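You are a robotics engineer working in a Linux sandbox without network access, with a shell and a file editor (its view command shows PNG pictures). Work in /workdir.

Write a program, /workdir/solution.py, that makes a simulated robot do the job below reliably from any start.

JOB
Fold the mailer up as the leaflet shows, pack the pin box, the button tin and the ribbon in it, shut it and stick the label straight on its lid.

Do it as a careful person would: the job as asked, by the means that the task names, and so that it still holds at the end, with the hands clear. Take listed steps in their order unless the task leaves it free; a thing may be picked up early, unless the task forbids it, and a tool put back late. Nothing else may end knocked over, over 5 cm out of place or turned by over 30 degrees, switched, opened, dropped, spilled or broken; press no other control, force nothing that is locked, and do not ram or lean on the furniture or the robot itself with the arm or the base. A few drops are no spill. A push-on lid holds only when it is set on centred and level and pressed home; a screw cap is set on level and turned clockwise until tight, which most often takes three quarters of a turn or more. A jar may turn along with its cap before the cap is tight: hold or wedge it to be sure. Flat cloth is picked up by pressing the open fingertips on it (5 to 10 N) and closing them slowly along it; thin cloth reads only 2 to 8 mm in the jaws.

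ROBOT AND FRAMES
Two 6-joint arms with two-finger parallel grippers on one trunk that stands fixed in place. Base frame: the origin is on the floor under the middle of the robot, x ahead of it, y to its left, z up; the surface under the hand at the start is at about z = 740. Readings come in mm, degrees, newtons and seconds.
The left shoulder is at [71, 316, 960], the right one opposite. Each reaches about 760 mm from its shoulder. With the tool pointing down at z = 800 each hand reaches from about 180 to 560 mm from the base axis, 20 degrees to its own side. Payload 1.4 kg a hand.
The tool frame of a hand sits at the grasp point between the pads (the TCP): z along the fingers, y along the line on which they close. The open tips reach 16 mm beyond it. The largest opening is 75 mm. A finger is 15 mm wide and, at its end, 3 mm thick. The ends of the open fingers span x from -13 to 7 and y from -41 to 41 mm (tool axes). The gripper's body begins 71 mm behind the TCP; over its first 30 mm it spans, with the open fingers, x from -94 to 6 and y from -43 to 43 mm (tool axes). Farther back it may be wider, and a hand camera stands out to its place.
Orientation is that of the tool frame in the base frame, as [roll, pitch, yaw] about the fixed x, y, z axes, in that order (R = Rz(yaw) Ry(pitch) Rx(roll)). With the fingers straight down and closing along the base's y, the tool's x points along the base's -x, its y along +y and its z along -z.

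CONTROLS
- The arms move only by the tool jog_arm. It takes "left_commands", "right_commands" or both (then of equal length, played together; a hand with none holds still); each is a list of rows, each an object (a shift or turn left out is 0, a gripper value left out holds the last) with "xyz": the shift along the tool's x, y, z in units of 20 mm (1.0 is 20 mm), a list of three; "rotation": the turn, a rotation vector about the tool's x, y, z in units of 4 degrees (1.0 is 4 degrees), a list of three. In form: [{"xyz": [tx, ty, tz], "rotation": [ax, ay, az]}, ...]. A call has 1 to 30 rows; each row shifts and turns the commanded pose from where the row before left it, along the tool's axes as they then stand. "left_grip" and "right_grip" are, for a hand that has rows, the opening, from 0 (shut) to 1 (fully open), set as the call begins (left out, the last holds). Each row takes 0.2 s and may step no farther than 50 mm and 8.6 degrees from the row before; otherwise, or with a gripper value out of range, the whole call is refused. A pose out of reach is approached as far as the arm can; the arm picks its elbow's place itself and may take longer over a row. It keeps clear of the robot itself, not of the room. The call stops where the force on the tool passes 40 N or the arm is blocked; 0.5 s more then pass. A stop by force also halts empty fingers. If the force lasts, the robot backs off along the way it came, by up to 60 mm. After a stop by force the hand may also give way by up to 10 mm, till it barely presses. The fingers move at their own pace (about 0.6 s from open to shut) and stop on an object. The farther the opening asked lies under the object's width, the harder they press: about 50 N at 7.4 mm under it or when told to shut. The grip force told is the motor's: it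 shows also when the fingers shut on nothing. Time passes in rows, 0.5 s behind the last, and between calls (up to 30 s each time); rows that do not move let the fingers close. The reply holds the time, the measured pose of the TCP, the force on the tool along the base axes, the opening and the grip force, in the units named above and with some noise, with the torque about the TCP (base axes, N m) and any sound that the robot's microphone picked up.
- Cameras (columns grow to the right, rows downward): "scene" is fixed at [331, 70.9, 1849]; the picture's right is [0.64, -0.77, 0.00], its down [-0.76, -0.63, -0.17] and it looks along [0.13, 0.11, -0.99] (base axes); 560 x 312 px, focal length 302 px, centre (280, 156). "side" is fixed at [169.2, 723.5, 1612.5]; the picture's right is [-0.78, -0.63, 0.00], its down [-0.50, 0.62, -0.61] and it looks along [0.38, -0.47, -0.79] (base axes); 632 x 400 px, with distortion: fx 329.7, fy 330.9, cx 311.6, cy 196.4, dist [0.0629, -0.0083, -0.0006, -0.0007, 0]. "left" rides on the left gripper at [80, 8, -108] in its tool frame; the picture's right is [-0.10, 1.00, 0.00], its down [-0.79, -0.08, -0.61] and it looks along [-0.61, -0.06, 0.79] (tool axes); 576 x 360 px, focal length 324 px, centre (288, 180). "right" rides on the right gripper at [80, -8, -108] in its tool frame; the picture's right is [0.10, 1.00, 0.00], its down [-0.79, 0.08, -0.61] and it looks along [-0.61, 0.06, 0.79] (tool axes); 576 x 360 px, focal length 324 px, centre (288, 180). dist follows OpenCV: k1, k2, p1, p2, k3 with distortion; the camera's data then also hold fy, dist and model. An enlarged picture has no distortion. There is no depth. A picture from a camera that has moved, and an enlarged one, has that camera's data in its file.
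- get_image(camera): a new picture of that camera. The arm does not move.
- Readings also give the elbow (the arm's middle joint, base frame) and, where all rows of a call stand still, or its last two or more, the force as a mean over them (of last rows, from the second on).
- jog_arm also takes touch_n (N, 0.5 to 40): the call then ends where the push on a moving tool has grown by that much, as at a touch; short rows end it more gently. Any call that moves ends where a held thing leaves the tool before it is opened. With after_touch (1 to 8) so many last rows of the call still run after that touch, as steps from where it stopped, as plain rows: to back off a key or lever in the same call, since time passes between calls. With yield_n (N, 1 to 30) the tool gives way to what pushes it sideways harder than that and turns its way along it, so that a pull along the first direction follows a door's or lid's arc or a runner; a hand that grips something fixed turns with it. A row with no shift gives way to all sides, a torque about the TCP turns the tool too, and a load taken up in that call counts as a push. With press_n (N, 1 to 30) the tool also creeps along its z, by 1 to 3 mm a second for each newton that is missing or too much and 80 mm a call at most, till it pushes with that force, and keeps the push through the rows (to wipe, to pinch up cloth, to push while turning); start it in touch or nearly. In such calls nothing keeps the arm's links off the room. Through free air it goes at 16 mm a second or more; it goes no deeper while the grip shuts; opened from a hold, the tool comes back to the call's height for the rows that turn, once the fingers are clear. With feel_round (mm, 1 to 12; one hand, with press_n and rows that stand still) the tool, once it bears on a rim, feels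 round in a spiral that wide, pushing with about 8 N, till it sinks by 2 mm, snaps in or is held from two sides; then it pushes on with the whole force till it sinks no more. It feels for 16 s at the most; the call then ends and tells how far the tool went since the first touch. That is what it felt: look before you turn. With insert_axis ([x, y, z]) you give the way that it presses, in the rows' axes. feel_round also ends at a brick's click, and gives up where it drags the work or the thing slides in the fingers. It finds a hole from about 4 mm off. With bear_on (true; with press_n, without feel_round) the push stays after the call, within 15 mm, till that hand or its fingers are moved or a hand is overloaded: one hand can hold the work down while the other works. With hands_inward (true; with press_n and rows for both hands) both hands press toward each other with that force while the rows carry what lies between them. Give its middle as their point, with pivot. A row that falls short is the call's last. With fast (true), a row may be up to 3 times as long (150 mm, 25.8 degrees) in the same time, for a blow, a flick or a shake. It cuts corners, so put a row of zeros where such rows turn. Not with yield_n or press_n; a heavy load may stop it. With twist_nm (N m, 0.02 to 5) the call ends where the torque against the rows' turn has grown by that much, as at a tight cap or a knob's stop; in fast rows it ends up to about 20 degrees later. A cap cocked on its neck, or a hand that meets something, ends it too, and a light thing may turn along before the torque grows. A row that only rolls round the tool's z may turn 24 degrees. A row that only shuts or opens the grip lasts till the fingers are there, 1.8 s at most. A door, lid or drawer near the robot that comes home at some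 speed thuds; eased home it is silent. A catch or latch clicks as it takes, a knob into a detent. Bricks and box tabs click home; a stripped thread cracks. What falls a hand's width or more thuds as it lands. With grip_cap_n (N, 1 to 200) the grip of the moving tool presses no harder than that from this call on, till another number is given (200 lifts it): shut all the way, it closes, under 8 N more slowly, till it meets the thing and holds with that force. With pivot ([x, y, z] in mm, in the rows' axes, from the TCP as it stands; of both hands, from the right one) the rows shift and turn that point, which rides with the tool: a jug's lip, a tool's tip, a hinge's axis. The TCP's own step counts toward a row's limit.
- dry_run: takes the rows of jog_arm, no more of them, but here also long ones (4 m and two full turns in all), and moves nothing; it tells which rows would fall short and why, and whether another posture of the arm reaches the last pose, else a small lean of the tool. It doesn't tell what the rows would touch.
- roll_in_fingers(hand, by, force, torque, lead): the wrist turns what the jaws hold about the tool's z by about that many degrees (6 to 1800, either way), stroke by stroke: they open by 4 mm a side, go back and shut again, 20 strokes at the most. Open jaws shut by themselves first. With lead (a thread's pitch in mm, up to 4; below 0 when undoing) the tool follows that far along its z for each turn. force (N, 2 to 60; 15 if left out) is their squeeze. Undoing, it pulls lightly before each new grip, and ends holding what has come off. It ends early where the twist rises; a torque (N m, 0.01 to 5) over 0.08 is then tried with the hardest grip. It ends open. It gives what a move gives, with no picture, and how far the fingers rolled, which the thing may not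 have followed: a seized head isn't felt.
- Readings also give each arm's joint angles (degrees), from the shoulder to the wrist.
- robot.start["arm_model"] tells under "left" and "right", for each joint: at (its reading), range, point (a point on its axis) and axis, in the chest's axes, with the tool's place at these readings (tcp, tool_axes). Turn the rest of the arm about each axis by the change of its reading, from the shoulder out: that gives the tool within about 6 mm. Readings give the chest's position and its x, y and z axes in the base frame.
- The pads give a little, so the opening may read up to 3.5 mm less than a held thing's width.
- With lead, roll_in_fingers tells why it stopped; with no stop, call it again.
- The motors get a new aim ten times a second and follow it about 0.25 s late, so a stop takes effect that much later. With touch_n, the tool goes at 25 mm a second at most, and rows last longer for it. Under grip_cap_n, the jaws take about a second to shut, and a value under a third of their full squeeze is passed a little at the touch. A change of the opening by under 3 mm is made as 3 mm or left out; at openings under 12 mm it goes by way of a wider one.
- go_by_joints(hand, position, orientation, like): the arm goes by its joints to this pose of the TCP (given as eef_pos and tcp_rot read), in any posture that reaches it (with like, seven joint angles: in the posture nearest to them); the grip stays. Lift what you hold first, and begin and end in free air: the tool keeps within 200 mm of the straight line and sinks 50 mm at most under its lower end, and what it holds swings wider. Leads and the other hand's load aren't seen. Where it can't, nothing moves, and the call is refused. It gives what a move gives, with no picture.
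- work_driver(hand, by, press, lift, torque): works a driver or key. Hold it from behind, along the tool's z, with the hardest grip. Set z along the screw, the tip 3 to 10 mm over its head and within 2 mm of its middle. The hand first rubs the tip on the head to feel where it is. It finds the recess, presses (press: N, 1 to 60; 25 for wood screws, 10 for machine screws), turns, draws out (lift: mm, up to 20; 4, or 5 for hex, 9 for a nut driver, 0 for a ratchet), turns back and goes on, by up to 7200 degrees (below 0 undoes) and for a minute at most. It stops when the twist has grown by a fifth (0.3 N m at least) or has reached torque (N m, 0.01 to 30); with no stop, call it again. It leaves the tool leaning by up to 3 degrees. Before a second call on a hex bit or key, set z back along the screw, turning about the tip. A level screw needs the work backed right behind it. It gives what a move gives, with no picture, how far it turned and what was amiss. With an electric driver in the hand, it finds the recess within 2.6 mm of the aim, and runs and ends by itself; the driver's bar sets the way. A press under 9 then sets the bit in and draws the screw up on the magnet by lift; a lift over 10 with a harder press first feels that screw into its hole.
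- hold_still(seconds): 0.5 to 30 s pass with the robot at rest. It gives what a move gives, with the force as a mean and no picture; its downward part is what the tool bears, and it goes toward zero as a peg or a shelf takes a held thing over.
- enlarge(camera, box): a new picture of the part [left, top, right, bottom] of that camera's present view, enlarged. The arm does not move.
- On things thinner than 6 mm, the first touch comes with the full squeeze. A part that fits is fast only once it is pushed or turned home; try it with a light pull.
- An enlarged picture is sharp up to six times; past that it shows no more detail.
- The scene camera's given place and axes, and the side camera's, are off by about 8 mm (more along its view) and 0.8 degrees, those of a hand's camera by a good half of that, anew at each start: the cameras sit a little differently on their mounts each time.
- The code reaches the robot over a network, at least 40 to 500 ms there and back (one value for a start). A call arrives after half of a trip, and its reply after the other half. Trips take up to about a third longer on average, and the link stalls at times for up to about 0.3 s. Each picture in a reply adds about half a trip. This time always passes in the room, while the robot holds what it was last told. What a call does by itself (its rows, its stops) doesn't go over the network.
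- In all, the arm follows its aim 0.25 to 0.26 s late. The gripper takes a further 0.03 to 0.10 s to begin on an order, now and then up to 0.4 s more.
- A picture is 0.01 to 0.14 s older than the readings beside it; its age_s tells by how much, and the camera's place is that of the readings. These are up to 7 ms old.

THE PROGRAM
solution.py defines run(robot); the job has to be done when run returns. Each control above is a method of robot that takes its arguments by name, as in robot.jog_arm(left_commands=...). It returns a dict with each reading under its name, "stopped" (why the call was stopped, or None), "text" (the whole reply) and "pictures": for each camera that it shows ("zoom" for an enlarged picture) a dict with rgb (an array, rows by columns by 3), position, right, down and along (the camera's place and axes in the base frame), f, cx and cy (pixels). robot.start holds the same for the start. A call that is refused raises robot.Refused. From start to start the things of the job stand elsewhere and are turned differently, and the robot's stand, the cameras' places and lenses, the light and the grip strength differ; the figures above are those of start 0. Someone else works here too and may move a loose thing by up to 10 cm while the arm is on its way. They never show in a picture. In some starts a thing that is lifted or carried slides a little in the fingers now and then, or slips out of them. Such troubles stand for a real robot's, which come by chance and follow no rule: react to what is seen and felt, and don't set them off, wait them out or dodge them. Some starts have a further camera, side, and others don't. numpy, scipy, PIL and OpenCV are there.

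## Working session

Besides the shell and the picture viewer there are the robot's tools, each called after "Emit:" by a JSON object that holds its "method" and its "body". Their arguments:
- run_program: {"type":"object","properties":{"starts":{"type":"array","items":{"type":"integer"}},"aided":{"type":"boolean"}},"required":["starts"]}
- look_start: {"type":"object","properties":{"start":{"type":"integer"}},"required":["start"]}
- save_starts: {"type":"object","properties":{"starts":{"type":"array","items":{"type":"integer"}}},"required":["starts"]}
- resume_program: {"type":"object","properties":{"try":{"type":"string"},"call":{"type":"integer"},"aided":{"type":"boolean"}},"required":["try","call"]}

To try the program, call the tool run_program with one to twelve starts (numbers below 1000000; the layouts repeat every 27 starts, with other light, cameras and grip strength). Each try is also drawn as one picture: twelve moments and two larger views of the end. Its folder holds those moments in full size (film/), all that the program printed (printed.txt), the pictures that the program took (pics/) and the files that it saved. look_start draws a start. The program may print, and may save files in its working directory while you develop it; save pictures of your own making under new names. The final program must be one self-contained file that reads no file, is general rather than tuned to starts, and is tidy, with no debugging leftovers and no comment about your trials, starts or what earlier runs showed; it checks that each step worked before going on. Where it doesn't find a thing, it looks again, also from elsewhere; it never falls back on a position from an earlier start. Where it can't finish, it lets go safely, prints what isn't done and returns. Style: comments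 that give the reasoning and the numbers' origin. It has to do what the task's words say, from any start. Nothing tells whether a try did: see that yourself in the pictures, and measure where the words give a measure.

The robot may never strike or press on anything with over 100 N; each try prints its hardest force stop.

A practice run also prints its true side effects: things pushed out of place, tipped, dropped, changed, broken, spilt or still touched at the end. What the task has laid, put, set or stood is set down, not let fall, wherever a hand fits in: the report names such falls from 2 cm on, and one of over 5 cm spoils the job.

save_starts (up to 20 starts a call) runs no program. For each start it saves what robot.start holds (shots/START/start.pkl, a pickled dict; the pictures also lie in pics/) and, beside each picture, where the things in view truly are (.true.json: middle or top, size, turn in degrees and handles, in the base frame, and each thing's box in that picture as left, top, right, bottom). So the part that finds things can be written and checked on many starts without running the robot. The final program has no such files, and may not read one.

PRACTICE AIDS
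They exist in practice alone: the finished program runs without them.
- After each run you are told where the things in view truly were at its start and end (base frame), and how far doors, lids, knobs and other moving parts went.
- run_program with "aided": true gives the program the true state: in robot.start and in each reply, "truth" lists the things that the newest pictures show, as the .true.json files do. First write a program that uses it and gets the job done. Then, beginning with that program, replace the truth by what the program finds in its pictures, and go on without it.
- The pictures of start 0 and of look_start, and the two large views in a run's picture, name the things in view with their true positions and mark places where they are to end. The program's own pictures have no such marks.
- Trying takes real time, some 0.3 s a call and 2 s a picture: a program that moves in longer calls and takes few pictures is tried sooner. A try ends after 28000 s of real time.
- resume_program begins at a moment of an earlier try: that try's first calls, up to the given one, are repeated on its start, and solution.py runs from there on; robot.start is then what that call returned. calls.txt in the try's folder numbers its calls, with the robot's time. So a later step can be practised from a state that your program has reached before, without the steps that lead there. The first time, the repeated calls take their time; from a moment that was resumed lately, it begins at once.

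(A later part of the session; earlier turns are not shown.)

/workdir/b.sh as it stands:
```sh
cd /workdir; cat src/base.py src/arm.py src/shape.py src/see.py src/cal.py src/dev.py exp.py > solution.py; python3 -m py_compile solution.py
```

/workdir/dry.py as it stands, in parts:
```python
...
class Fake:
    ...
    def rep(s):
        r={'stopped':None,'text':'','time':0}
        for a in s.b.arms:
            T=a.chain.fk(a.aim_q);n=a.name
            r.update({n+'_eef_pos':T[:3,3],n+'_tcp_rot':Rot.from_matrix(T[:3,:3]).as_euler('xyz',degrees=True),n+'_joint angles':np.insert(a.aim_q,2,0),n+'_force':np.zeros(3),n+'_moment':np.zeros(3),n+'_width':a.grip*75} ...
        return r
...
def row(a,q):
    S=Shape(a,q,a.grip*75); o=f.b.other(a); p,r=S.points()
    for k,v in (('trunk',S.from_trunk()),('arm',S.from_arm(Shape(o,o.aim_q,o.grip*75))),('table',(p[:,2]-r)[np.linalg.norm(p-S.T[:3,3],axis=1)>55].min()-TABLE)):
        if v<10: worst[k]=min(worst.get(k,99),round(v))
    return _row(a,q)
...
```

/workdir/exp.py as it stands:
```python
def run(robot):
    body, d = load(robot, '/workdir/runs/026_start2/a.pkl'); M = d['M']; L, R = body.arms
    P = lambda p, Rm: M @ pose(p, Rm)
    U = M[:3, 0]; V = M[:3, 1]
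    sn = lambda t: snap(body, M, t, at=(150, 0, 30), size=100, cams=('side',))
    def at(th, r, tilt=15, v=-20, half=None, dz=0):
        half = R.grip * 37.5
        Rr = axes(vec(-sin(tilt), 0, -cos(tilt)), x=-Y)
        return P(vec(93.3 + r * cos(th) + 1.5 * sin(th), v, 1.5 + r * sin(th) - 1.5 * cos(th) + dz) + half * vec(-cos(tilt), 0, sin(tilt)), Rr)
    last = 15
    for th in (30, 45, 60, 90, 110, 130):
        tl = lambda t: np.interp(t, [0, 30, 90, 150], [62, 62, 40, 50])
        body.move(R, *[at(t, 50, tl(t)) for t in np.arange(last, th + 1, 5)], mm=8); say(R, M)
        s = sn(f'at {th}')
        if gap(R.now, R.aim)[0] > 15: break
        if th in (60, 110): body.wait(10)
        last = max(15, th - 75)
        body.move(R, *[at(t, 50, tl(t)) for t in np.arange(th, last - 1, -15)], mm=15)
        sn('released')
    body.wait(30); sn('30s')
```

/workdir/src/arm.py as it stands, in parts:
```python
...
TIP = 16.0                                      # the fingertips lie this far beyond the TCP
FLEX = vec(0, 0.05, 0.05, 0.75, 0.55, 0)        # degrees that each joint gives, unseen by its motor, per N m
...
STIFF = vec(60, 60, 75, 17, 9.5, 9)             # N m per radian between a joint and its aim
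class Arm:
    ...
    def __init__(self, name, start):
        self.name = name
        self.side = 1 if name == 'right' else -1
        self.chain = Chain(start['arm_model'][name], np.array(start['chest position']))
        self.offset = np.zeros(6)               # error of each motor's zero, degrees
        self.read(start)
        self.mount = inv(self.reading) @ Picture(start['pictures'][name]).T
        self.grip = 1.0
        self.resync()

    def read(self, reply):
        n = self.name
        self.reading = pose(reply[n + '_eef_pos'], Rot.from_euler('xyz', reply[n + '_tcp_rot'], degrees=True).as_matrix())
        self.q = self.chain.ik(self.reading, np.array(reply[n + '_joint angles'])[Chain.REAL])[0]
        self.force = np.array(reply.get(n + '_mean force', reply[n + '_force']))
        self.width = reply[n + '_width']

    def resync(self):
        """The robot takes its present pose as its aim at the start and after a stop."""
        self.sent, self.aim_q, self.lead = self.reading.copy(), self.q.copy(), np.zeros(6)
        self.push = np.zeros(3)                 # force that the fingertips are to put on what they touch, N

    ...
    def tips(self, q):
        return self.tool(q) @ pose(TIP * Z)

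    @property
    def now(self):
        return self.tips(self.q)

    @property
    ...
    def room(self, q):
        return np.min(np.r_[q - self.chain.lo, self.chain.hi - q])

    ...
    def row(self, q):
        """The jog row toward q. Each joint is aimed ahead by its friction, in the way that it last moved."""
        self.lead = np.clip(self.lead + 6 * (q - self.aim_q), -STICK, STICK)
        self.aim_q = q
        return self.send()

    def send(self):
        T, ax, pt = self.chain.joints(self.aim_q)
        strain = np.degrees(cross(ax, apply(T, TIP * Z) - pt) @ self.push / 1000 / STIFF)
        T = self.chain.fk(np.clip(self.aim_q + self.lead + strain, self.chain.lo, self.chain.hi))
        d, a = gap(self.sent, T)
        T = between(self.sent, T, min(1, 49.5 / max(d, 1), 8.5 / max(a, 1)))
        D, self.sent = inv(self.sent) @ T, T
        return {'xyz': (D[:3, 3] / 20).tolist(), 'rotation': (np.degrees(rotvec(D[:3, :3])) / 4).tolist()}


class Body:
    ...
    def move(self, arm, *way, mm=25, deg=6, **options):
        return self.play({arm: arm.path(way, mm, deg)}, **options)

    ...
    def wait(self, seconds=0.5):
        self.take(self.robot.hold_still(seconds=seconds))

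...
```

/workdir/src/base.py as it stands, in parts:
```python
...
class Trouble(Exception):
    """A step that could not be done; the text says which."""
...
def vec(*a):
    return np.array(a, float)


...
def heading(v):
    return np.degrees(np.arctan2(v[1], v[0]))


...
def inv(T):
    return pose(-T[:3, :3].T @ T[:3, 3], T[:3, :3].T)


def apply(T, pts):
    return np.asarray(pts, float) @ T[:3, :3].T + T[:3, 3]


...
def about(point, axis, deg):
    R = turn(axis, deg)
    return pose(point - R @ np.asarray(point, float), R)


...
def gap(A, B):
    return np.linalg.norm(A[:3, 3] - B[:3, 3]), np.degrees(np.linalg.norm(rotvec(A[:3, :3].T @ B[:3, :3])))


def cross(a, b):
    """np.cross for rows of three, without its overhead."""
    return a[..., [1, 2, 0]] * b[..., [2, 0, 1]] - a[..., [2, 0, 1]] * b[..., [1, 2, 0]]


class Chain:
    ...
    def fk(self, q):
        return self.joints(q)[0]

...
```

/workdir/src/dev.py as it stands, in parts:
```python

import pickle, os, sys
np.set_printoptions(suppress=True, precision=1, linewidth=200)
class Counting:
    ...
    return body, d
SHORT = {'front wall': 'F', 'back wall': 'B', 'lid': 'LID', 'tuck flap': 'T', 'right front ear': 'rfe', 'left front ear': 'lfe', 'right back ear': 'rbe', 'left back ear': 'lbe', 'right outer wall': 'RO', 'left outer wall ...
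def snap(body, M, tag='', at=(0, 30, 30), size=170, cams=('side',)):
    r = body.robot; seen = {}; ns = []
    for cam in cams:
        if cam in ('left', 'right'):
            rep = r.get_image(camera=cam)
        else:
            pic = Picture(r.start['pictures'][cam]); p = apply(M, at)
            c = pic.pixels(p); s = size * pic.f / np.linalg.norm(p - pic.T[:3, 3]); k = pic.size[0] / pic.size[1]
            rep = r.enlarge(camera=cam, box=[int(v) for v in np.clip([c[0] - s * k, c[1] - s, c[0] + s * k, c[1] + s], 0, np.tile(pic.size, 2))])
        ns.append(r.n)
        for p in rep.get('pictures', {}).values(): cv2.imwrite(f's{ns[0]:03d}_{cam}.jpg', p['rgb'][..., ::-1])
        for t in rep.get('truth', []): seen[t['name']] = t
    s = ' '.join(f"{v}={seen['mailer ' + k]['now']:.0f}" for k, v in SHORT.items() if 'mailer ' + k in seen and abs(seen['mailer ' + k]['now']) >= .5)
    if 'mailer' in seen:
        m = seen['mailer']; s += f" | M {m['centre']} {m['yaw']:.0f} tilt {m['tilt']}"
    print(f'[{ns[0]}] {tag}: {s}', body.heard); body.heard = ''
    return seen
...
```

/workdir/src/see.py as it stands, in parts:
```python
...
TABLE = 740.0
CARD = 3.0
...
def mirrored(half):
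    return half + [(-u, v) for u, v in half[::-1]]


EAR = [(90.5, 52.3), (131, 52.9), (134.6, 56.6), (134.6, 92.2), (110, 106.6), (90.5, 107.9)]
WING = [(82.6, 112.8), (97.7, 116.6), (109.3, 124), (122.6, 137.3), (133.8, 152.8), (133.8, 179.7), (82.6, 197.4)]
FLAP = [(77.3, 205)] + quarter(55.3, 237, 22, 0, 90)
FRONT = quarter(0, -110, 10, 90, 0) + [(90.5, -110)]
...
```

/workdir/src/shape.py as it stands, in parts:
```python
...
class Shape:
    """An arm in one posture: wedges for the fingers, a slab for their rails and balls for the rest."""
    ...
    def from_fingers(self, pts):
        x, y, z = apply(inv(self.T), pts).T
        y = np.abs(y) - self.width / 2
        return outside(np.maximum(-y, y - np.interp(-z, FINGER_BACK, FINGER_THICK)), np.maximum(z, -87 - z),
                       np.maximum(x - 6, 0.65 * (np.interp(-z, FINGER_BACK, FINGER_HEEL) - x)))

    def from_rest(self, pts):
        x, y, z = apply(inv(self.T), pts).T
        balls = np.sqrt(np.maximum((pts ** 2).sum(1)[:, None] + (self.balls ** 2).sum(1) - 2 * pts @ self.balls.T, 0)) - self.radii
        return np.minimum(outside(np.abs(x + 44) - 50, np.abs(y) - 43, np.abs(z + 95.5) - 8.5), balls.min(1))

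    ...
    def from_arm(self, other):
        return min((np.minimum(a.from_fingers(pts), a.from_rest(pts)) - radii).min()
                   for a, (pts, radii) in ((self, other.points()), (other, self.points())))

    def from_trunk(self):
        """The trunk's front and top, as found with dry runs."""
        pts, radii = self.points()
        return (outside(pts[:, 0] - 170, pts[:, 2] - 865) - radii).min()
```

```bash
cd /workdir
python3 - <<'EOF'
s=open('/workdir/exp.py').read()
s=s[:s.index("    last = 15")]
s+="""    last = 15
    tl = lambda t: np.interp(t, [0, 30, 90, 150], [62, 62, 40, 40])
    for th, hold in ((95, 0), (95, 0), (95, 5), (95, 15), (95, 30), (95, 90), (125, 0), (125, 30), (125, 60)):
        body.move(R, *[at(t, 50, tl(t)) for t in np.arange(last, th + 1, 10)], mm=15)
        while hold > 0: body.wait(min(30, hold)); hold -= 30
        s = sn(f'at {th}')
        last = th - 70
        body.move(R, *[at(t, 50, tl(t)) for t in np.arange(th, last - 1, -14)], mm=15)
        sn('released')
    body.wait(30); body.wait(30); sn('60s')
"""
open('/workdir/exp.py','w').write(s)
s=open('/workdir/src/dev.py').read()
s=s.replace("['now']:.0f}","['now']:.{DIGITS}f}").replace("import pickle, os, sys","import pickle, os, sys\nDIGITS = 0").replace("""s += f" | M {m['centre']} {m['yaw']:.0f} tilt {m['tilt']}\"""","""e = apply(inv(M), m['centre']); s += f" | M {e[0]:.0f} {e[1]:.0f} {m['yaw'] - heading(M[:, 0]):.0f}" + (f" tilt {m['tilt']}" if m['tilt'] else '')""")
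open('/workdir/src/dev.py','w').write(s)
EOF
echo "DIGITS = 1" >> exp.py; sh b.sh && python3 dry.py
```

```text
dry okTIGHT before at 125 {'arm': 7}
TIGHT before released {'arm': 7}
TIGHT before at 125 {'arm': 7}
TIGHT before released {'arm': 7}
TIGHT before at 125 {'arm': 7}
TIGHT before released {'arm': 7}
```

Emit:
{"method": "resume_program", "body": {"try": "026_start2", "call": 109, "aided": true}}

```text
start 2: the program ran to its end; ended at 542 s after 48 calls; force stops 0; side effects: mailer is still touched; picture: runs/028_start2/film.png
truly, at the start (base frame, mm): mailer middle [342.0, -5.0, 741.0], turned -86.0 degrees; pin box middle [394.0, 351.0, 756.0], turned 142.0 degrees; mailer inside top [346.0, -5.0, 743.0], turned -86.0 degrees; button tin middle [448.0, 407.0, 756.0], turned 124.0 degrees; ribbon middle [339.0, 294.0, 756.0], turned 156.0 degrees; label middle [576.0, -270.0, 815.0], turned -113.0 degrees; mailer front wall middle [263.0, -11.0, 741.0], turned to 0.0 degrees (shut 90.0, open 0.0); mailer right front ear middle [273.0, -122.0, 741.0], turned to -0.0 degrees (shut 90.0, open 0.0); mailer right outer wall middle [351.0, -129.0, 741.0], turned to -0.0 degrees (shut 90.0, open 0.0); mailer left front ear middle [256.0, 100.0, 741.0], turned to -0.0 degrees (shut 90.0, open 0.0); mailer back wall middle [422.0, 1.0, 741.0], turned to -0.0 degrees (shut 90.0, open 0.0); mailer right wall top middle [354.0, -162.0, 741.0], turned to -0.0 degrees (shut 90.0, open 0.0); mailer left outer wall middle [333.0, 119.0, 741.0], turned to -0.0 degrees (shut 90.0, open 0.0); mailer right back ear middle [428.0, -110.0, 741.0], turned to 0.0 degrees (shut 90.0, open 0.0); mailer right inner wall middle [356.0, -195.0,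 741.0], turned to -0.0 degrees (shut 90.0, open 0.0); mailer left wall top middle [330.0, 153.0, 741.0], turned to -0.0 degrees (shut 90.0, open 0.0)
truly, at the end (base frame, mm): mailer middle [345.0, -7.0, 741.0], turned -86.0 degrees; pin box middle [394.0, 351.0, 756.0], turned 142.0 degrees; mailer inside top [349.0, -7.0, 743.0], turned -86.0 degrees; button tin middle [448.0, 407.0, 756.0], turned 124.0 degrees; ribbon middle [339.0, 294.0, 756.0], turned 156.0 degrees; label middle [576.0, -270.0, 815.0], turned -113.0 degrees; mailer right wall top middle [353.0, -122.0, 802.0], turned to -1.1 degrees (shut 90.0, open 0.0); mailer right inner wall middle [353.0, -130.0, 834.0], turned to 5.6 degrees (shut 90.0, open 0.0); mailer right outer wall middle [352.0, -111.0, 771.0], turned to 70.9 degrees (shut 90.0, open 0.0); mailer back wall middle [424.0, -2.0, 741.0], turned to 0.0 degrees (shut 90.0, open 0.0); mailer front wall middle [266.0, -13.0, 742.0], turned to 0.0 degrees (shut 90.0, open 0.0); mailer right front ear middle [274.0, -124.0, 742.0], turned to -0.0 degrees (shut 90.0, open 0.0); mailer left outer wall middle [336.0, 116.0, 741.0], turned to 0.0 degrees (shut 90.0, open 0.0); mailer left back ear middle [415.0, 109.0, 742.0], turned to 0.0 degrees (shut 90.0, open 0.0); mailer left front ear middle [259.0, 98.0, 742.0], turned to 0.0 degrees (shut 90.0, open 0.0); mailer right back ear middle [430.0, -113.0, 741.0], turned to 0.0 degrees (shut 90.0, open 0.0)
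truly, parts that move: mailer front wall turns from 90 (shut) to 0 (open) degrees: 0 at the start, 0 to 0 on the way, 0 at the end; mailer right front ear turns from 90 (shut) to 0 (open) degrees: -0 at the start, -0 to -0 on the way, -0 at the end; mailer right outer wall turns from 90 (shut) to 0 (open) degrees: -0 at the start, -0 to 124.4 on the way, 70.9 at the end; mailer left front ear turns from 90 (shut) to 0 (open) degrees: -0 at the start, -0 to -0 on the way, 0 at the end; mailer back wall turns from 90 (shut) to 0 (open) degrees: -0 at the start, -0 to -0 on the way, 0 at the end; mailer right wall top turns from 90 (shut) to 0 (open) degrees: -0 at the start, -7.7 to 2.7 on the way, -1.1 at the end; mailer left outer wall turns from 90 (shut) to 0 (open) degrees: -0 at the start, -0 to -0 on the way, 0 at the end; mailer right back ear turns from 90 (shut) to 0 (open) degrees: 0 at the start, 0 to 0 on the way, 0 at the end
[111] at 95: RO=87.5 RT=-0.7 RI=7.6 | M -3 -1 -0 
[113] released: RO=42.1 RT=-0.6 RI=8.1 | M -3 -1 -0 
[115] at 95: RO=90.2 RT=-0.6 RI=8.1 | M -3 -1 -0 
[117] released: RO=45.8 RT=-0.6 RI=8.1 | M -3 -1 -0 
[120] at 95: RO=91.6 RT=-0.6 RI=8.1 | M -3 -1 -0 
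[122] released: RO=51.1 RT=-0.6 RI=8.1 | M -3 -1 -0 
[125] at 95: RO=92.9 RT=-0.6 RI=8.1 | M -3 -1 -0 
[127] released: RO=52.4 RT=-0.6 RI=8.1 | M -3 -1 -0 
[130] at 95: RO=91.7 RT=-0.6 RI=8.1 | M -3 -1 -0 
[132] released: RO=52.4 RT=-0.6 RI=8.1 | M -3 -1 -0 
[137] at 95: RO=92.1 RT=-0.6 RI=8.1 | M -2 0 -0 
[139] released: RO=52.4 RT=-0.6 RI=8.1 | M -2 0 -0 
[141] at 125: RO=124.4 RT=-7.7 RI=-1.6 | M -2 0 -0 
[143] released: RO=63.2 RT=-1.2 RI=5.5 | M -2 0 -0 
[146] at 125: RO=122.9 RT=-5.6 | M -2 0 -0 
[148] released: RO=70.9 RT=-1.1 RI=5.6 | M -2 0 -0 
[152] at 125: RO=121.8 RT=-5.4 | M -1 0 -0 
[154] released: RO=70.9 RT=-1.1 RI=5.6 | M -1 0 -0 
[157] 60s: RO=70.9 RT=-1.1 RI=5.6 | M -1 1 -0
```

```bash
cd /workdir
cat > src/box.py <<'EOF'


# ---------------------------------------------------------------------------------------------- the mailer

def rectangle(u0, u1, v0, v1):
    return [(u0, v0), (u1, v0), (u1, v1), (u0, v1)]


class Panel:
    """A stiff piece of the blank. It hangs on its parent by a crease that lies `at` mm along `out`."""

    def __init__(self, parent, out, at, shape):
        self.parent, self.out, self.at = parent, out, at
        self.hinge, self.axis = at * out + CARD / 2 * Z, np.cross(out, Z)
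        self.shape = np.c_[shape, np.full(len(shape), CARD / 2)]
        self.length = np.ptp(self.shape @ self.axis)
        rim = [np.linspace(a, b, int(np.linalg.norm(b - a) / 5) + 1, endpoint=False) for a, b in zip(self.shape, np.roll(self.shape, -1, 0))]
        lo, hi = self.shape.min(0), self.shape.max(0)
        grid = [(u, v, CARD / 2) for u in np.arange(lo[0] + 6, hi[0], 8) for v in np.arange(lo[1] + 6, hi[1], 8)
                if cv2.pointPolygonTest(np.float32(shape), (u, v), True) > 3]
        self.points = np.vstack(rim + [np.reshape(grid, (-1, 3))])


def cut_panels():
    panels = {'floor': Panel(None, Y, 0, rectangle(-93.3, 93.3, -49, 49)),
              'front wall': Panel('floor', -Y, 49, mirrored(FRONT[1:] + [(90.5, -49)])),
              'back wall': Panel('floor', Y, 49, rectangle(-90.5, 90.5, 49, 110.3)),
              'lid': Panel('back wall', Y, 110, rectangle(-82.6, 82.6, 110, 205)),
              'tuck flap': Panel('lid', Y, 205, mirrored(FLAP))}
    for name, s in (('right', 1), ('left', -1)):
        for part, parent, at, shape in (('front ear', 'front wall', 90, np.array(EAR) * [1, -1]), ('back ear', 'back wall', 90, EAR),
                                        ('lid wing', 'lid', 82.2, WING), ('outer wall', 'floor', 93.3, rectangle(93.3, 154.2, -50, 50)),
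                                        ('wall top', name + ' outer wall', 154.2, rectangle(154.2, 161.2, -46.2, 46.2)),
                                        ('inner wall', name + ' wall top', 161.2, [(161.2, -46), (220.2, -43.2), (220.2, 43.2), (161.2, 46)])):
            panels[f'{name} {part}'] = Panel(parent, s * X, at, np.array(shape) * [s, 1])
    return panels


PANELS = cut_panels()


class Mailer:
    """Where the mailer stands (M) and how far each crease is folded, in degrees."""

    def __init__(self, M, angles=None):
        self.M, self.angles = M, dict(dict.fromkeys(PANELS, 0.0), **(angles or {}))
        self.frames = {}
        for name, panel in PANELS.items():
            self.frames[name] = self.frames[panel.parent] @ about(panel.hinge, panel.axis, self.angles[name]) if panel.parent else M

    def folded(self, angles):
        return Mailer(self.M, {**self.angles, **angles})

    def points(self, names):
        return np.vstack([np.empty((0, 3))] + [apply(self.frames[n], PANELS[n].points) for n in names])
EOF
cat > src/plan.py <<'EOF'


# ---------------------------------------------------------------------------------------------- keeping clear

class Space:
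    """What one arm has to keep clear of. Its fingers, but nothing else of it, may meet the panels named in touch."""

    def __init__(self, arm, other, things, mailer=None, touch=()):
        self.arm, self.other, self.things = arm, other, things
        self.card = mailer.points([n for n in PANELS if n not in touch]) if mailer else np.empty((0, 3))
        self.touched = mailer.points(touch) if mailer else self.card

    def margins(self, q, width):
        """Room to spare in mm, beyond what the errors of each kind of obstacle call for."""
        shape = Shape(self.arm, q, width)
        pts, radii = shape.points()
        above = pts[:, 2] - radii - TABLE
        high = np.linalg.norm(pts - shape.T[:3, 3], axis=1) > 65
        out = {'trunk': shape.from_trunk() - 3, 'arm': shape.from_arm(self.other) - 8, 'table': min(above[high].min() - 6, above.min() + 4)}
        if len(self.things):
            out['things'] = min(shape.from_fingers(self.things).min(), shape.from_rest(self.things).min()) - 10
        if len(self.card):
            out['card'] = min(shape.from_fingers(self.card).min() - 1, shape.from_rest(self.card).min() - 4)
        if len(self.touched):
            out['touched'] = shape.from_rest(self.touched).min() - 2
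        return out

    def spare(self, q, width):
        return min(self.margins(q, width).values())

    def route(self, goal, width):
        """Motor angles from the arm's aim to the goal: two random trees are grown till they meet, then cut short."""
        arm, start, rng = self.arm, self.arm.aim_q, np.random.default_rng(0)
        ends = [(q, min(self.spare(q, width), WIDE_BERTH) - 2) for q in (start, goal)]

        def free(a, b):
            n = int(sweep(b - a) / 12) + 1
            for i in rng.permutation(n):
                q = a + (b - a) * (i + 1) / n
                if self.spare(q, width) < min([WIDE_BERTH] + [spare + 0.08 * sweep(q - end) for end, spare in ends]):
                    return False
            return True

        trees, way = ([[start]], [[goal]]), [start, goal] if free(start, goal) else None
        for attempt in range(1500):
            if way:
                break
            mine, theirs = trees[attempt % 2], trees[1 - attempt % 2]
            # Less of the second and third joints lifts the hand, and above the work there is mostly room.
            wish = start + (goal - start) * rng.uniform() + rng.normal(vec(0, -12, -8, 0, 0, 0), vec(20, 15, 20, 25, 25, 30))
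            wish = np.clip(wish, arm.chain.lo + 4, arm.chain.hi - 4)
            branch = min(mine, key=lambda b: sweep(wish - b[-1]))
            q = branch[-1] + (wish - branch[-1]) * min(1, rng.uniform(30, 160) / sweep(wish - branch[-1]))
            if free(branch[-1], q):
                mine.append(branch + [q])
                link = min(theirs, key=lambda b: sweep(q - b[-1]))
                if free(q, link[-1]):
                    way = (mine[-1] + link[::-1])[::-1 if attempt % 2 else 1]
        if not way:
            raise Trouble(f'the {arm.name} arm finds no clear way')
        rows, i = [], 0
        while i < len(way) - 1:
            j = next(j for j in range(len(way) - 1, i, -1) if j == i + 1 or free(way[i], way[j]))
            n = int(max(sweep(way[j] - way[i]) / 36, np.abs(way[j] - way[i])[[0, 3, 4, 5]].sum() / 9)) + 1
            rows += list(np.linspace(way[i], way[j], n + 1)[1:])
            i = j
        return rows


WIDE_BERTH = 16


def sweep(dq):
    """About how far the hand moves, in mm, when the joints turn by dq."""
    return np.linalg.norm(dq * vec(7, 7, 6, 4.5, 3.3, 2.2))
EOF
python3 - <<'EOF'
s=open('/workdir/src/arm.py').read()
s=s.replace("""        self.push = np.zeros(3)  ""","""        self.wanted = self.q.copy()
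        self.push = np.zeros(3)  """)
s=s.replace("""    def now(self):
        return self.tips(self.q)
""","""    def torque(self):
        \"\"\"What the joints put on the things touched, from how far they trail their aims (N m).\"\"\"
        return STIFF * np.radians(self.wanted - self.q)

    @property
    def now(self):
        return self.tips(self.q - FLEX * self.torque)
""")
s=s.replace("""        strain = np.degrees(cross(ax, apply(T, TIP * Z) - pt) @ self.push / 1000 / STIFF)
        T = self.chain.fk(np.clip(self.aim_q + self.lead + strain, self.chain.lo, self.chain.hi))
""","""        torque = cross(ax, apply(T, TIP * Z + self.contact) - pt) @ self.push / 1000
        self.wanted = self.aim_q + torque * (np.degrees(1 / STIFF) + FLEX)
        T = self.chain.fk(np.clip(self.wanted + self.lead, self.chain.lo + 0.3, self.chain.hi - 0.3))
""")
s=s.replace("        self.grip = 1.0\n","        self.grip = 1.0\n        self.contact = np.zeros(3)              # where the hand pushes, from between the fingertips in tool axes\n")
s=s.replace("""        self.lead = np.clip(self.lead + 6""","""        if len(q) > 6:
            q, self.push = q[:6], q[6:]
        self.lead = np.clip(self.lead + 6""")
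open('/workdir/src/arm.py','w').write(s)
s=open('/workdir/dry.py').read()
s=s.replace("S=Shape(a,q,","S=Shape(a,q[:6],").replace("if v<10","if v<4").replace("T=a.chain.fk(a.aim_q);","T=a.chain.fk(a.aim_q);a.wanted=a.aim_q;")
open('/workdir/dry.py','w').write(s)
EOF
cat > b.sh <<'EOF'
cd /workdir; cat src/base.py src/arm.py src/shape.py src/see.py src/box.py src/plan.py src/cal.py src/work.py src/fold.py src/dev.py exp.py > solution.py; python3 -m py_compile solution.py
EOF
```

```text
(no output)
```

```bash
cd /workdir && ls && cat b.sh && wc -l src/*
```

```text
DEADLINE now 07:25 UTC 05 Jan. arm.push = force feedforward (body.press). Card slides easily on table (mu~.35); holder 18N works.
Edge lift WORKS: finger inner face at 15deg from vertical, tip on table, push 4N toward hinge, then raise (friction).
Wrist roll: right hand tool x (camera side) can point +u, -v and diagonals between/around, NOT -u or +v; left mirrored. `python3 dry.py` runs solution.py on a kinematic stand-in (reach check).
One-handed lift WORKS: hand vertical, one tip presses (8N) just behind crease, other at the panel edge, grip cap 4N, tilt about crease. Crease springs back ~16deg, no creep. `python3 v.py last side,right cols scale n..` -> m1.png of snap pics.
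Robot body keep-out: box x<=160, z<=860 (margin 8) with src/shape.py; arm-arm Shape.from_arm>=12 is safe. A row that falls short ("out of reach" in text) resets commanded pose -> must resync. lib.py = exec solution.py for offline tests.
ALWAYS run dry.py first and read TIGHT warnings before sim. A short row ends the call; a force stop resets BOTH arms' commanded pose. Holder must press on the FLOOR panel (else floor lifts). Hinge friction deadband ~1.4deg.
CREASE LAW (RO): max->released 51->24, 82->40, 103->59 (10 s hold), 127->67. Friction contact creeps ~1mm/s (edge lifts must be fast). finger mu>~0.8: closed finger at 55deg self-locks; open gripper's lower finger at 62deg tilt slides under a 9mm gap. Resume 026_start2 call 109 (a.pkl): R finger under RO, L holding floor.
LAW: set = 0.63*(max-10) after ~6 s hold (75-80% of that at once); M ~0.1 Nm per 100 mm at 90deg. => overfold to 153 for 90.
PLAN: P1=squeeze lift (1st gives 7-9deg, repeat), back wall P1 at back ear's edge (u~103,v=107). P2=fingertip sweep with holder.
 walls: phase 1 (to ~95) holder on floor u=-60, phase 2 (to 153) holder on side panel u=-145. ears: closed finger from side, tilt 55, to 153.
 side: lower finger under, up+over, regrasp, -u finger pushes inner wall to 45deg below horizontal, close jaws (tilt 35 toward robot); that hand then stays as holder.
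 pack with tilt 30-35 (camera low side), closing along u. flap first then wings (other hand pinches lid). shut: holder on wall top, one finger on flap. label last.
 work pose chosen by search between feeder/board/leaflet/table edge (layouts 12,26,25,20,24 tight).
__pycache__
b.sh
dry.py
emodel.py
exp.py
geo.py
lib.py
m1.png
m2.png
mont.py
outl.py
pics
pnp.py
rect.png
rect.py
rect2.py
runs
shots
show_true.py
solution.py
src
start0
stats.py
stiff.py
t_cal.py
t_fit.py
t_hand.py
t_lay.py
tips.py
track.py
v.py
cd /workdir; cat src/base.py src/arm.py src/shape.py src/see.py src/box.py src/plan.py src/cal.py src/work.py src/fold.py src/dev.py exp.py > solution.py; python3 -m py_compile solution.py
  213 src/arm.py
  154 src/base.py
   55 src/box.py
   57 src/cal.py
   51 src/dev.py
   96 src/mot0.py
   75 src/plan.py
  187 src/see.py
   59 src/shape.py
  947 total
```

```bash
cd /workdir && cat src/base.py src/arm.py
```

```text
import numpy as np
import cv2
from scipy import ndimage
from scipy.optimize import least_squares
from scipy.spatial.transform import Rotation as Rot

X, Y, Z = np.eye(3)


class Trouble(Exception):
    """A step that could not be done; the text says which."""


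# ---------------------------------------------------------------------------------------------- geometry

def vec(*a):
    return np.array(a, float)


def unit(a):
    a = np.asarray(a, float)
    return a / np.linalg.norm(a)


def sin(deg):
    return np.sin(np.radians(deg))


def cos(deg):
    return np.cos(np.radians(deg))


def heading(v):
    return np.degrees(np.arctan2(v[1], v[0]))


def wrap(deg, period=360):
    return (deg + period / 2) % period - period / 2


def turn(axis, deg):
    return cv2.Rodrigues(unit(axis) * np.radians(deg))[0]


def rotvec(R):
    return Rot.from_matrix(R).as_rotvec()


def pose(p, R=np.eye(3)):
    T = np.eye(4)
    T[:3, :3], T[:3, 3] = R, p
    return T


def nudge(x):
    """A small pose change from six numbers: mm and a rotation vector in degrees."""
    return pose(x[:3], cv2.Rodrigues(np.radians(x[3:6]))[0])


def inv(T):
    return pose(-T[:3, :3].T @ T[:3, 3], T[:3, :3].T)


def apply(T, pts):
    return np.asarray(pts, float) @ T[:3, :3].T + T[:3, 3]


def shifted(T, by):
    return pose(T[:3, 3] + by, T[:3, :3])


def about(point, axis, deg):
    R = turn(axis, deg)
    return pose(point - R @ np.asarray(point, float), R)


def axes(z, x=None, y=None):
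    """Tool axes with the fingers along z, and x or y as near as can be to the given one."""
    z = unit(z)
    x = np.cross(y, z) if x is None else np.asarray(x, float)
    x = unit(x - z * (z @ x))
    return np.column_stack([x, np.cross(z, x), z])


def between(A, B, t):
    R = A[:3, :3] @ cv2.Rodrigues(t * rotvec(A[:3, :3].T @ B[:3, :3]))[0]
    return pose(A[:3, 3] + t * (B[:3, 3] - A[:3, 3]), R)


def gap(A, B):
    return np.linalg.norm(A[:3, 3] - B[:3, 3]), np.degrees(np.linalg.norm(rotvec(A[:3, :3].T @ B[:3, :3])))


def cross(a, b):
    """np.cross for rows of three, without its overhead."""
    return a[..., [1, 2, 0]] * b[..., [2, 0, 1]] - a[..., [2, 0, 1]] * b[..., [1, 2, 0]]


class Chain:
    """The arm's six joints, from robot.start["arm_model"] (its third entry is a dummy)."""
    REAL = [0, 1, 3, 4, 5, 6]
    # Rough masses (kg) of upper arm, forearm, the two wrist links and the gripper of an arm this size.
    MASS = np.triu(np.tile([1.2, 1.0, 0.45, 0.35, 0.6], (6, 1)), -1)

    def __init__(self, model, chest):
        self.q0 = np.array(model['at'])[self.REAL]
        self.axis = np.array([unit(a) for a in np.array(model['axis'])[self.REAL]])
        self.point = np.array(model['point'])[self.REAL] + chest
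        self.lo, self.hi = np.array(model['range'])[self.REAL].T
        self.tool = pose(np.array(model['tcp']) + chest, Rot.from_matrix(np.array(model['tool_axes']).T).as_matrix())
        self.K = np.array([[[0, -a[2], a[1]], [a[2], 0, -a[0]], [-a[1], a[0], 0]] for a in self.axis])
        self.KK = self.K @ self.K

    def joints(self, q):
        """Tool pose, and each joint's axis and point, at these angles."""
        a = np.radians(q - self.q0)[:, None, None]
        Rs = np.eye(3) + np.sin(a) * self.K + (1 - np.cos(a)) * self.KK
        R, t, ax, pt = np.eye(3), np.zeros(3), [], []
        for Ri, w, p in zip(Rs, self.axis, self.point):
            ax.append(R @ w)
            pt.append(R @ p + t)
            R = R @ Ri
            t = pt[-1] - R @ p
        return pose(t, R) @ self.tool, np.array(ax), np.array(pt)

    def fk(self, q):
        return self.joints(q)[0]

    def weight(self, q):
        """Torque of the arm's own weight on each joint (N m)."""
        T, ax, pt = self.joints(q)
        middles = np.vstack([(pt[1:4] + pt[2:5]) / 2, pt[5], apply(T, [-44, 0, -90])])
        lever = self.MASS @ middles - self.MASS.sum(1)[:, None] * pt
        return 9.81e-3 * (cross(lever, -Z) * ax).sum(1)

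    def ik(self, T, q, lever=200):
        """Joint angles for T near q, and what is left of the error (mm; a turn counts at this lever)."""
        q, last = np.array(q, float), np.inf
        for i in range(40):
            F, ax, pt = self.joints(q)
            e = np.r_[T[:3, 3] - F[:3, 3], lever * cv2.Rodrigues(T[:3, :3] @ F[:3, :3].T)[0].ravel()]
            left = np.linalg.norm(e)
            if left < 0.05 or (i > 8 and left > 0.995 * last):
                break
            last = left
            J = np.vstack([cross(ax, F[:3, 3] - pt).T, lever * ax.T])
            damp = lever ** 2 / 400 * np.eye(6)
            dq = np.degrees(np.linalg.solve(J.T @ J + damp, J.T @ e))
            pinned = ((q <= self.lo) & (dq < 0)) | ((q >= self.hi) & (dq > 0))
            if pinned.any():
                J[:, pinned] = 0
                dq = np.degrees(np.linalg.solve(J.T @ J + damp, J.T @ e))
            q = np.clip(q + dq * min(1, 25 / (np.abs(dq).max() + 1e-9)), self.lo, self.hi)
        return q, left


# ---------------------------------------------------------------------------------------------- the arms

TIP = 16.0                                      # the fingertips lie this far beyond the TCP
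FLEX = vec(0, 0.05, 0.05, 0.75, 0.55, 0)        # degrees that each joint gives, unseen by its motor, per N m
STICK = vec(0.28, 0.65, 0.45, 0.38, 0.40, 0.45)  # degrees by which friction lets each joint trail its aim
STIFF = vec(60, 60, 75, 17, 9.5, 9)             # N m per radian between a joint and its aim


class Arm:
    """One arm. Poses are those of the point between the fingertips, where it truly is (see calibrate)."""

    def __init__(self, name, start):
        self.name = name
        self.side = 1 if name == 'right' else -1
        self.chain = Chain(start['arm_model'][name], np.array(start['chest position']))
        self.offset = np.zeros(6)               # error of each motor's zero, degrees
        self.read(start)
        self.mount = inv(self.reading) @ Picture(start['pictures'][name]).T
        self.grip = 1.0
        self.contact = np.zeros(3)              # where the hand pushes, from between the fingertips in tool axes
        self.resync()

    def read(self, reply):
        n = self.name
        self.reading = pose(reply[n + '_eef_pos'], Rot.from_euler('xyz', reply[n + '_tcp_rot'], degrees=True).as_matrix())
        self.q = self.chain.ik(self.reading, np.array(reply[n + '_joint angles'])[Chain.REAL])[0]
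        self.force = np.array(reply.get(n + '_mean force', reply[n + '_force']))
        self.width = reply[n + '_width']

    def resync(self):
        """The robot takes its present pose as its aim at the start and after a stop."""
        self.sent, self.aim_q, self.lead = self.reading.copy(), self.q.copy(), np.zeros(6)
        self.wanted = self.q.copy()
        self.push = np.zeros(3)                 # force that the fingertips are to put on what they touch, N

    def bend(self, q):
        return self.offset + FLEX * self.chain.weight(q)

    def tool(self, q):
        return self.chain.fk(q + self.bend(q))

    def tips(self, q):
        return self.tool(q) @ pose(TIP * Z)

    @property
    def torque(self):
        """What the joints put on the things touched, from how far they trail their aims (N m)."""
        return STIFF * np.radians(self.wanted - self.q)

    @property
    def now(self):
        return self.tips(self.q - FLEX * self.torque)

    @property
    def aim(self):
        return self.tips(self.aim_q)

    def follow(self, T, q, lever=200):
        """Motor angles near q that put the fingertips at T, and the error left."""
        true, left = self.chain.ik(T @ pose(-TIP * Z), q + self.bend(q), lever)
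        return true - self.bend(true - self.offset), left

    def solve(self, T):
        """As follow, but from any posture; joints at their very ends count as error."""
        best = None
        for seed in [self.aim_q] + [vec(self.aim_q[0], 30, 85, 35, 90, roll) for roll in (0, 85, -85)]:
            q, left = self.follow(T, seed)
            left += max(0, 1.5 - self.room(q))
            if best is None or left < best[1]:
                best = q, left
            if left < 0.5:
                break
        return best

    def room(self, q):
        return np.min(np.r_[q - self.chain.lo, self.chain.hi - q])

    def path(self, way, mm, deg):
        """Motor angles, row by row, along straight lines through the poses of way."""
        out, A, q = [], self.aim, self.aim_q
        for B in way:
            d, a = gap(A, B)
            n = max(1, int(np.ceil(max(d / mm, a / deg) - 1e-6)))
            for i in range(n):
                q, left = self.follow(between(A, B, (i + 1) / n), q)
                if left > 6:
                    raise Trouble(f'the {self.name} arm cannot reach {B[:3, 3].round()}')
                out.append(q)
            A = B
        return out

    def row(self, q):
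        """The jog row toward q. Each joint is aimed ahead by its friction, in the way that it last moved."""
        if len(q) > 6:
            q, self.push = q[:6], q[6:]
        self.lead = np.clip(self.lead + 6 * (q - self.aim_q), -STICK, STICK)
        self.aim_q = q
        return self.send()

    def send(self):
        T, ax, pt = self.chain.joints(self.aim_q)
        torque = cross(ax, apply(T, TIP * Z + self.contact) - pt) @ self.push / 1000
        self.wanted = self.aim_q + torque * (np.degrees(1 / STIFF) + FLEX)
        T = self.chain.fk(np.clip(self.wanted + self.lead, self.chain.lo + 0.3, self.chain.hi - 0.3))
        d, a = gap(self.sent, T)
        T = between(self.sent, T, min(1, 49.5 / max(d, 1), 8.5 / max(a, 1)))
        D, self.sent = inv(self.sent) @ T, T
        return {'xyz': (D[:3, 3] / 20).tolist(), 'rotation': (np.degrees(rotvec(D[:3, :3])) / 4).tolist()}


class Body:
    """Both arms and the cameras."""

    def __init__(self, robot):
        self.robot = robot
        self.left, self.right = Arm('left', robot.start), Arm('right', robot.start)
        self.arms = (self.left, self.right)
        self.heard = ''

    def other(self, arm):
        return self.left if arm is self.right else self.right

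    def take(self, reply):
        for arm in self.arms:
            arm.read(reply)
        self.heard += ''.join(line for line in reply['text'].splitlines() if 'sound' in line.lower())
        return reply

    def play(self, paths, **options):
        """Run the paths {arm: motor angles} together; False if the robot stopped on the way."""
        n = max(map(len, paths.values()))
        for first in range(0, n, 30):
            args = dict(options)
            for arm, path in paths.items():
                args[arm.name + '_commands'] = [arm.row(path[min(i, len(path) - 1)]) for i in range(first, min(n, first + 30))]
                args[arm.name + '_grip'] = arm.grip
            reply = self.take(self.robot.jog_arm(**args))
            if reply['stopped'] or 'out of reach' in reply['text']:
                for arm in self.arms if reply['stopped'] else paths:
                    arm.resync()
                raise Trouble('an arm was stopped on its way')
        return True

    def move(self, arm, *way, mm=25, deg=6, **options):
        return self.play({arm: arm.path(way, mm, deg)}, **options)

    def shift(self, arm, by, **options):
        return self.move(arm, shifted(arm.aim, by), **options)

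    def rise(self, arm, height):
        """Straight up to this height over the table; where a joint ends, the wrist leans instead."""
        T, path = arm.aim, [arm.aim_q]
        for z in np.arange(T[2, 3] + 25, TABLE + height + 25, 25):
            path.append(arm.follow(shifted(T, (min(z, TABLE + height) - T[2, 3]) * Z), path[-1], lever=40)[0])
        return len(path) == 1 or self.play({arm: path[1:]})

    def press(self, arm, force, rows=4):
        """Ease the push of the fingertips over to this force (a vector, N)."""
        start, out = arm.push, []
        for t in np.arange(1, rows + 1) / rows:
            arm.push = start + t * (force - start)
            out.append(arm.send())
        self.take(self.robot.jog_arm(**{arm.name + '_commands': out}))

    def set_grip(self, arm, width, **options):
        arm.grip = float(np.clip(width / 75, 0, 1))
        self.play({arm: [arm.aim_q] * 4}, **options)

    def wait(self, seconds=0.5):
        self.take(self.robot.hold_still(seconds=seconds))

    def settle(self, *arms, within=0.8):
        """In free air: work off what friction has left between the fingertips and their aim."""
        for _ in range(5):
            off = [arm for arm in arms if gap(arm.now, arm.aim)[0] > within]
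            if not off:
                return
            for arm in off:
                miss = arm.aim_q - arm.q
                back = (miss * arm.lead < 0) & (np.abs(miss) > 0.07)
                arm.lead = np.clip(np.where(back, 0.8 * STICK * np.sign(miss), arm.lead + miss), -2.5, 2.5)
            self.take(self.robot.jog_arm(**{arm.name + '_commands': [arm.send(), {}] for arm in off}))

    def swing(self, arm, T):
        """Rows to T through free air: the fingertips go straight, and the wrist turns the way its joints allow."""
        q1, left = arm.solve(T)
        if left > 6:
            raise Trouble(f'the {arm.name} arm cannot reach {T[:3, 3].round()}')
        q0, p0, p1 = arm.aim_q, arm.aim[:3, 3], T[:3, 3]
        n = int(max(np.linalg.norm(p1 - p0) / 32, np.abs(q1 - q0).max() / 5.5, gap(arm.aim, T)[1] / 6)) + 1
        out = []
        for t in np.arange(1, n + 1) / n:
            q = q0 + t * (q1 - q0)
            straight, left = arm.follow(pose(p0 + t * (p1 - p0), arm.tips(q)[:3, :3]), q)
            out.append(straight if left < 30 else q)
        return out + [q1]

    def fly(self, arm, T):
        return self.play({arm: self.swing(arm, T)})

    def look(self, camera, box=None):
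        """A new picture; that of a hand camera carries the calibrated place of its camera."""
        arm = {'left': self.left, 'right': self.right}.get(camera)
        if box is None:
            pic = Picture(self.robot.get_image(camera=camera)['pictures'][camera])
        else:
            pic = Picture(self.robot.enlarge(camera=camera, box=[int(round(b)) for b in box])['pictures']['zoom'])
        if arm:
            pic.q = arm.q.copy()
            pic.T = arm.tool(arm.q) @ arm.mount
        return pic
```

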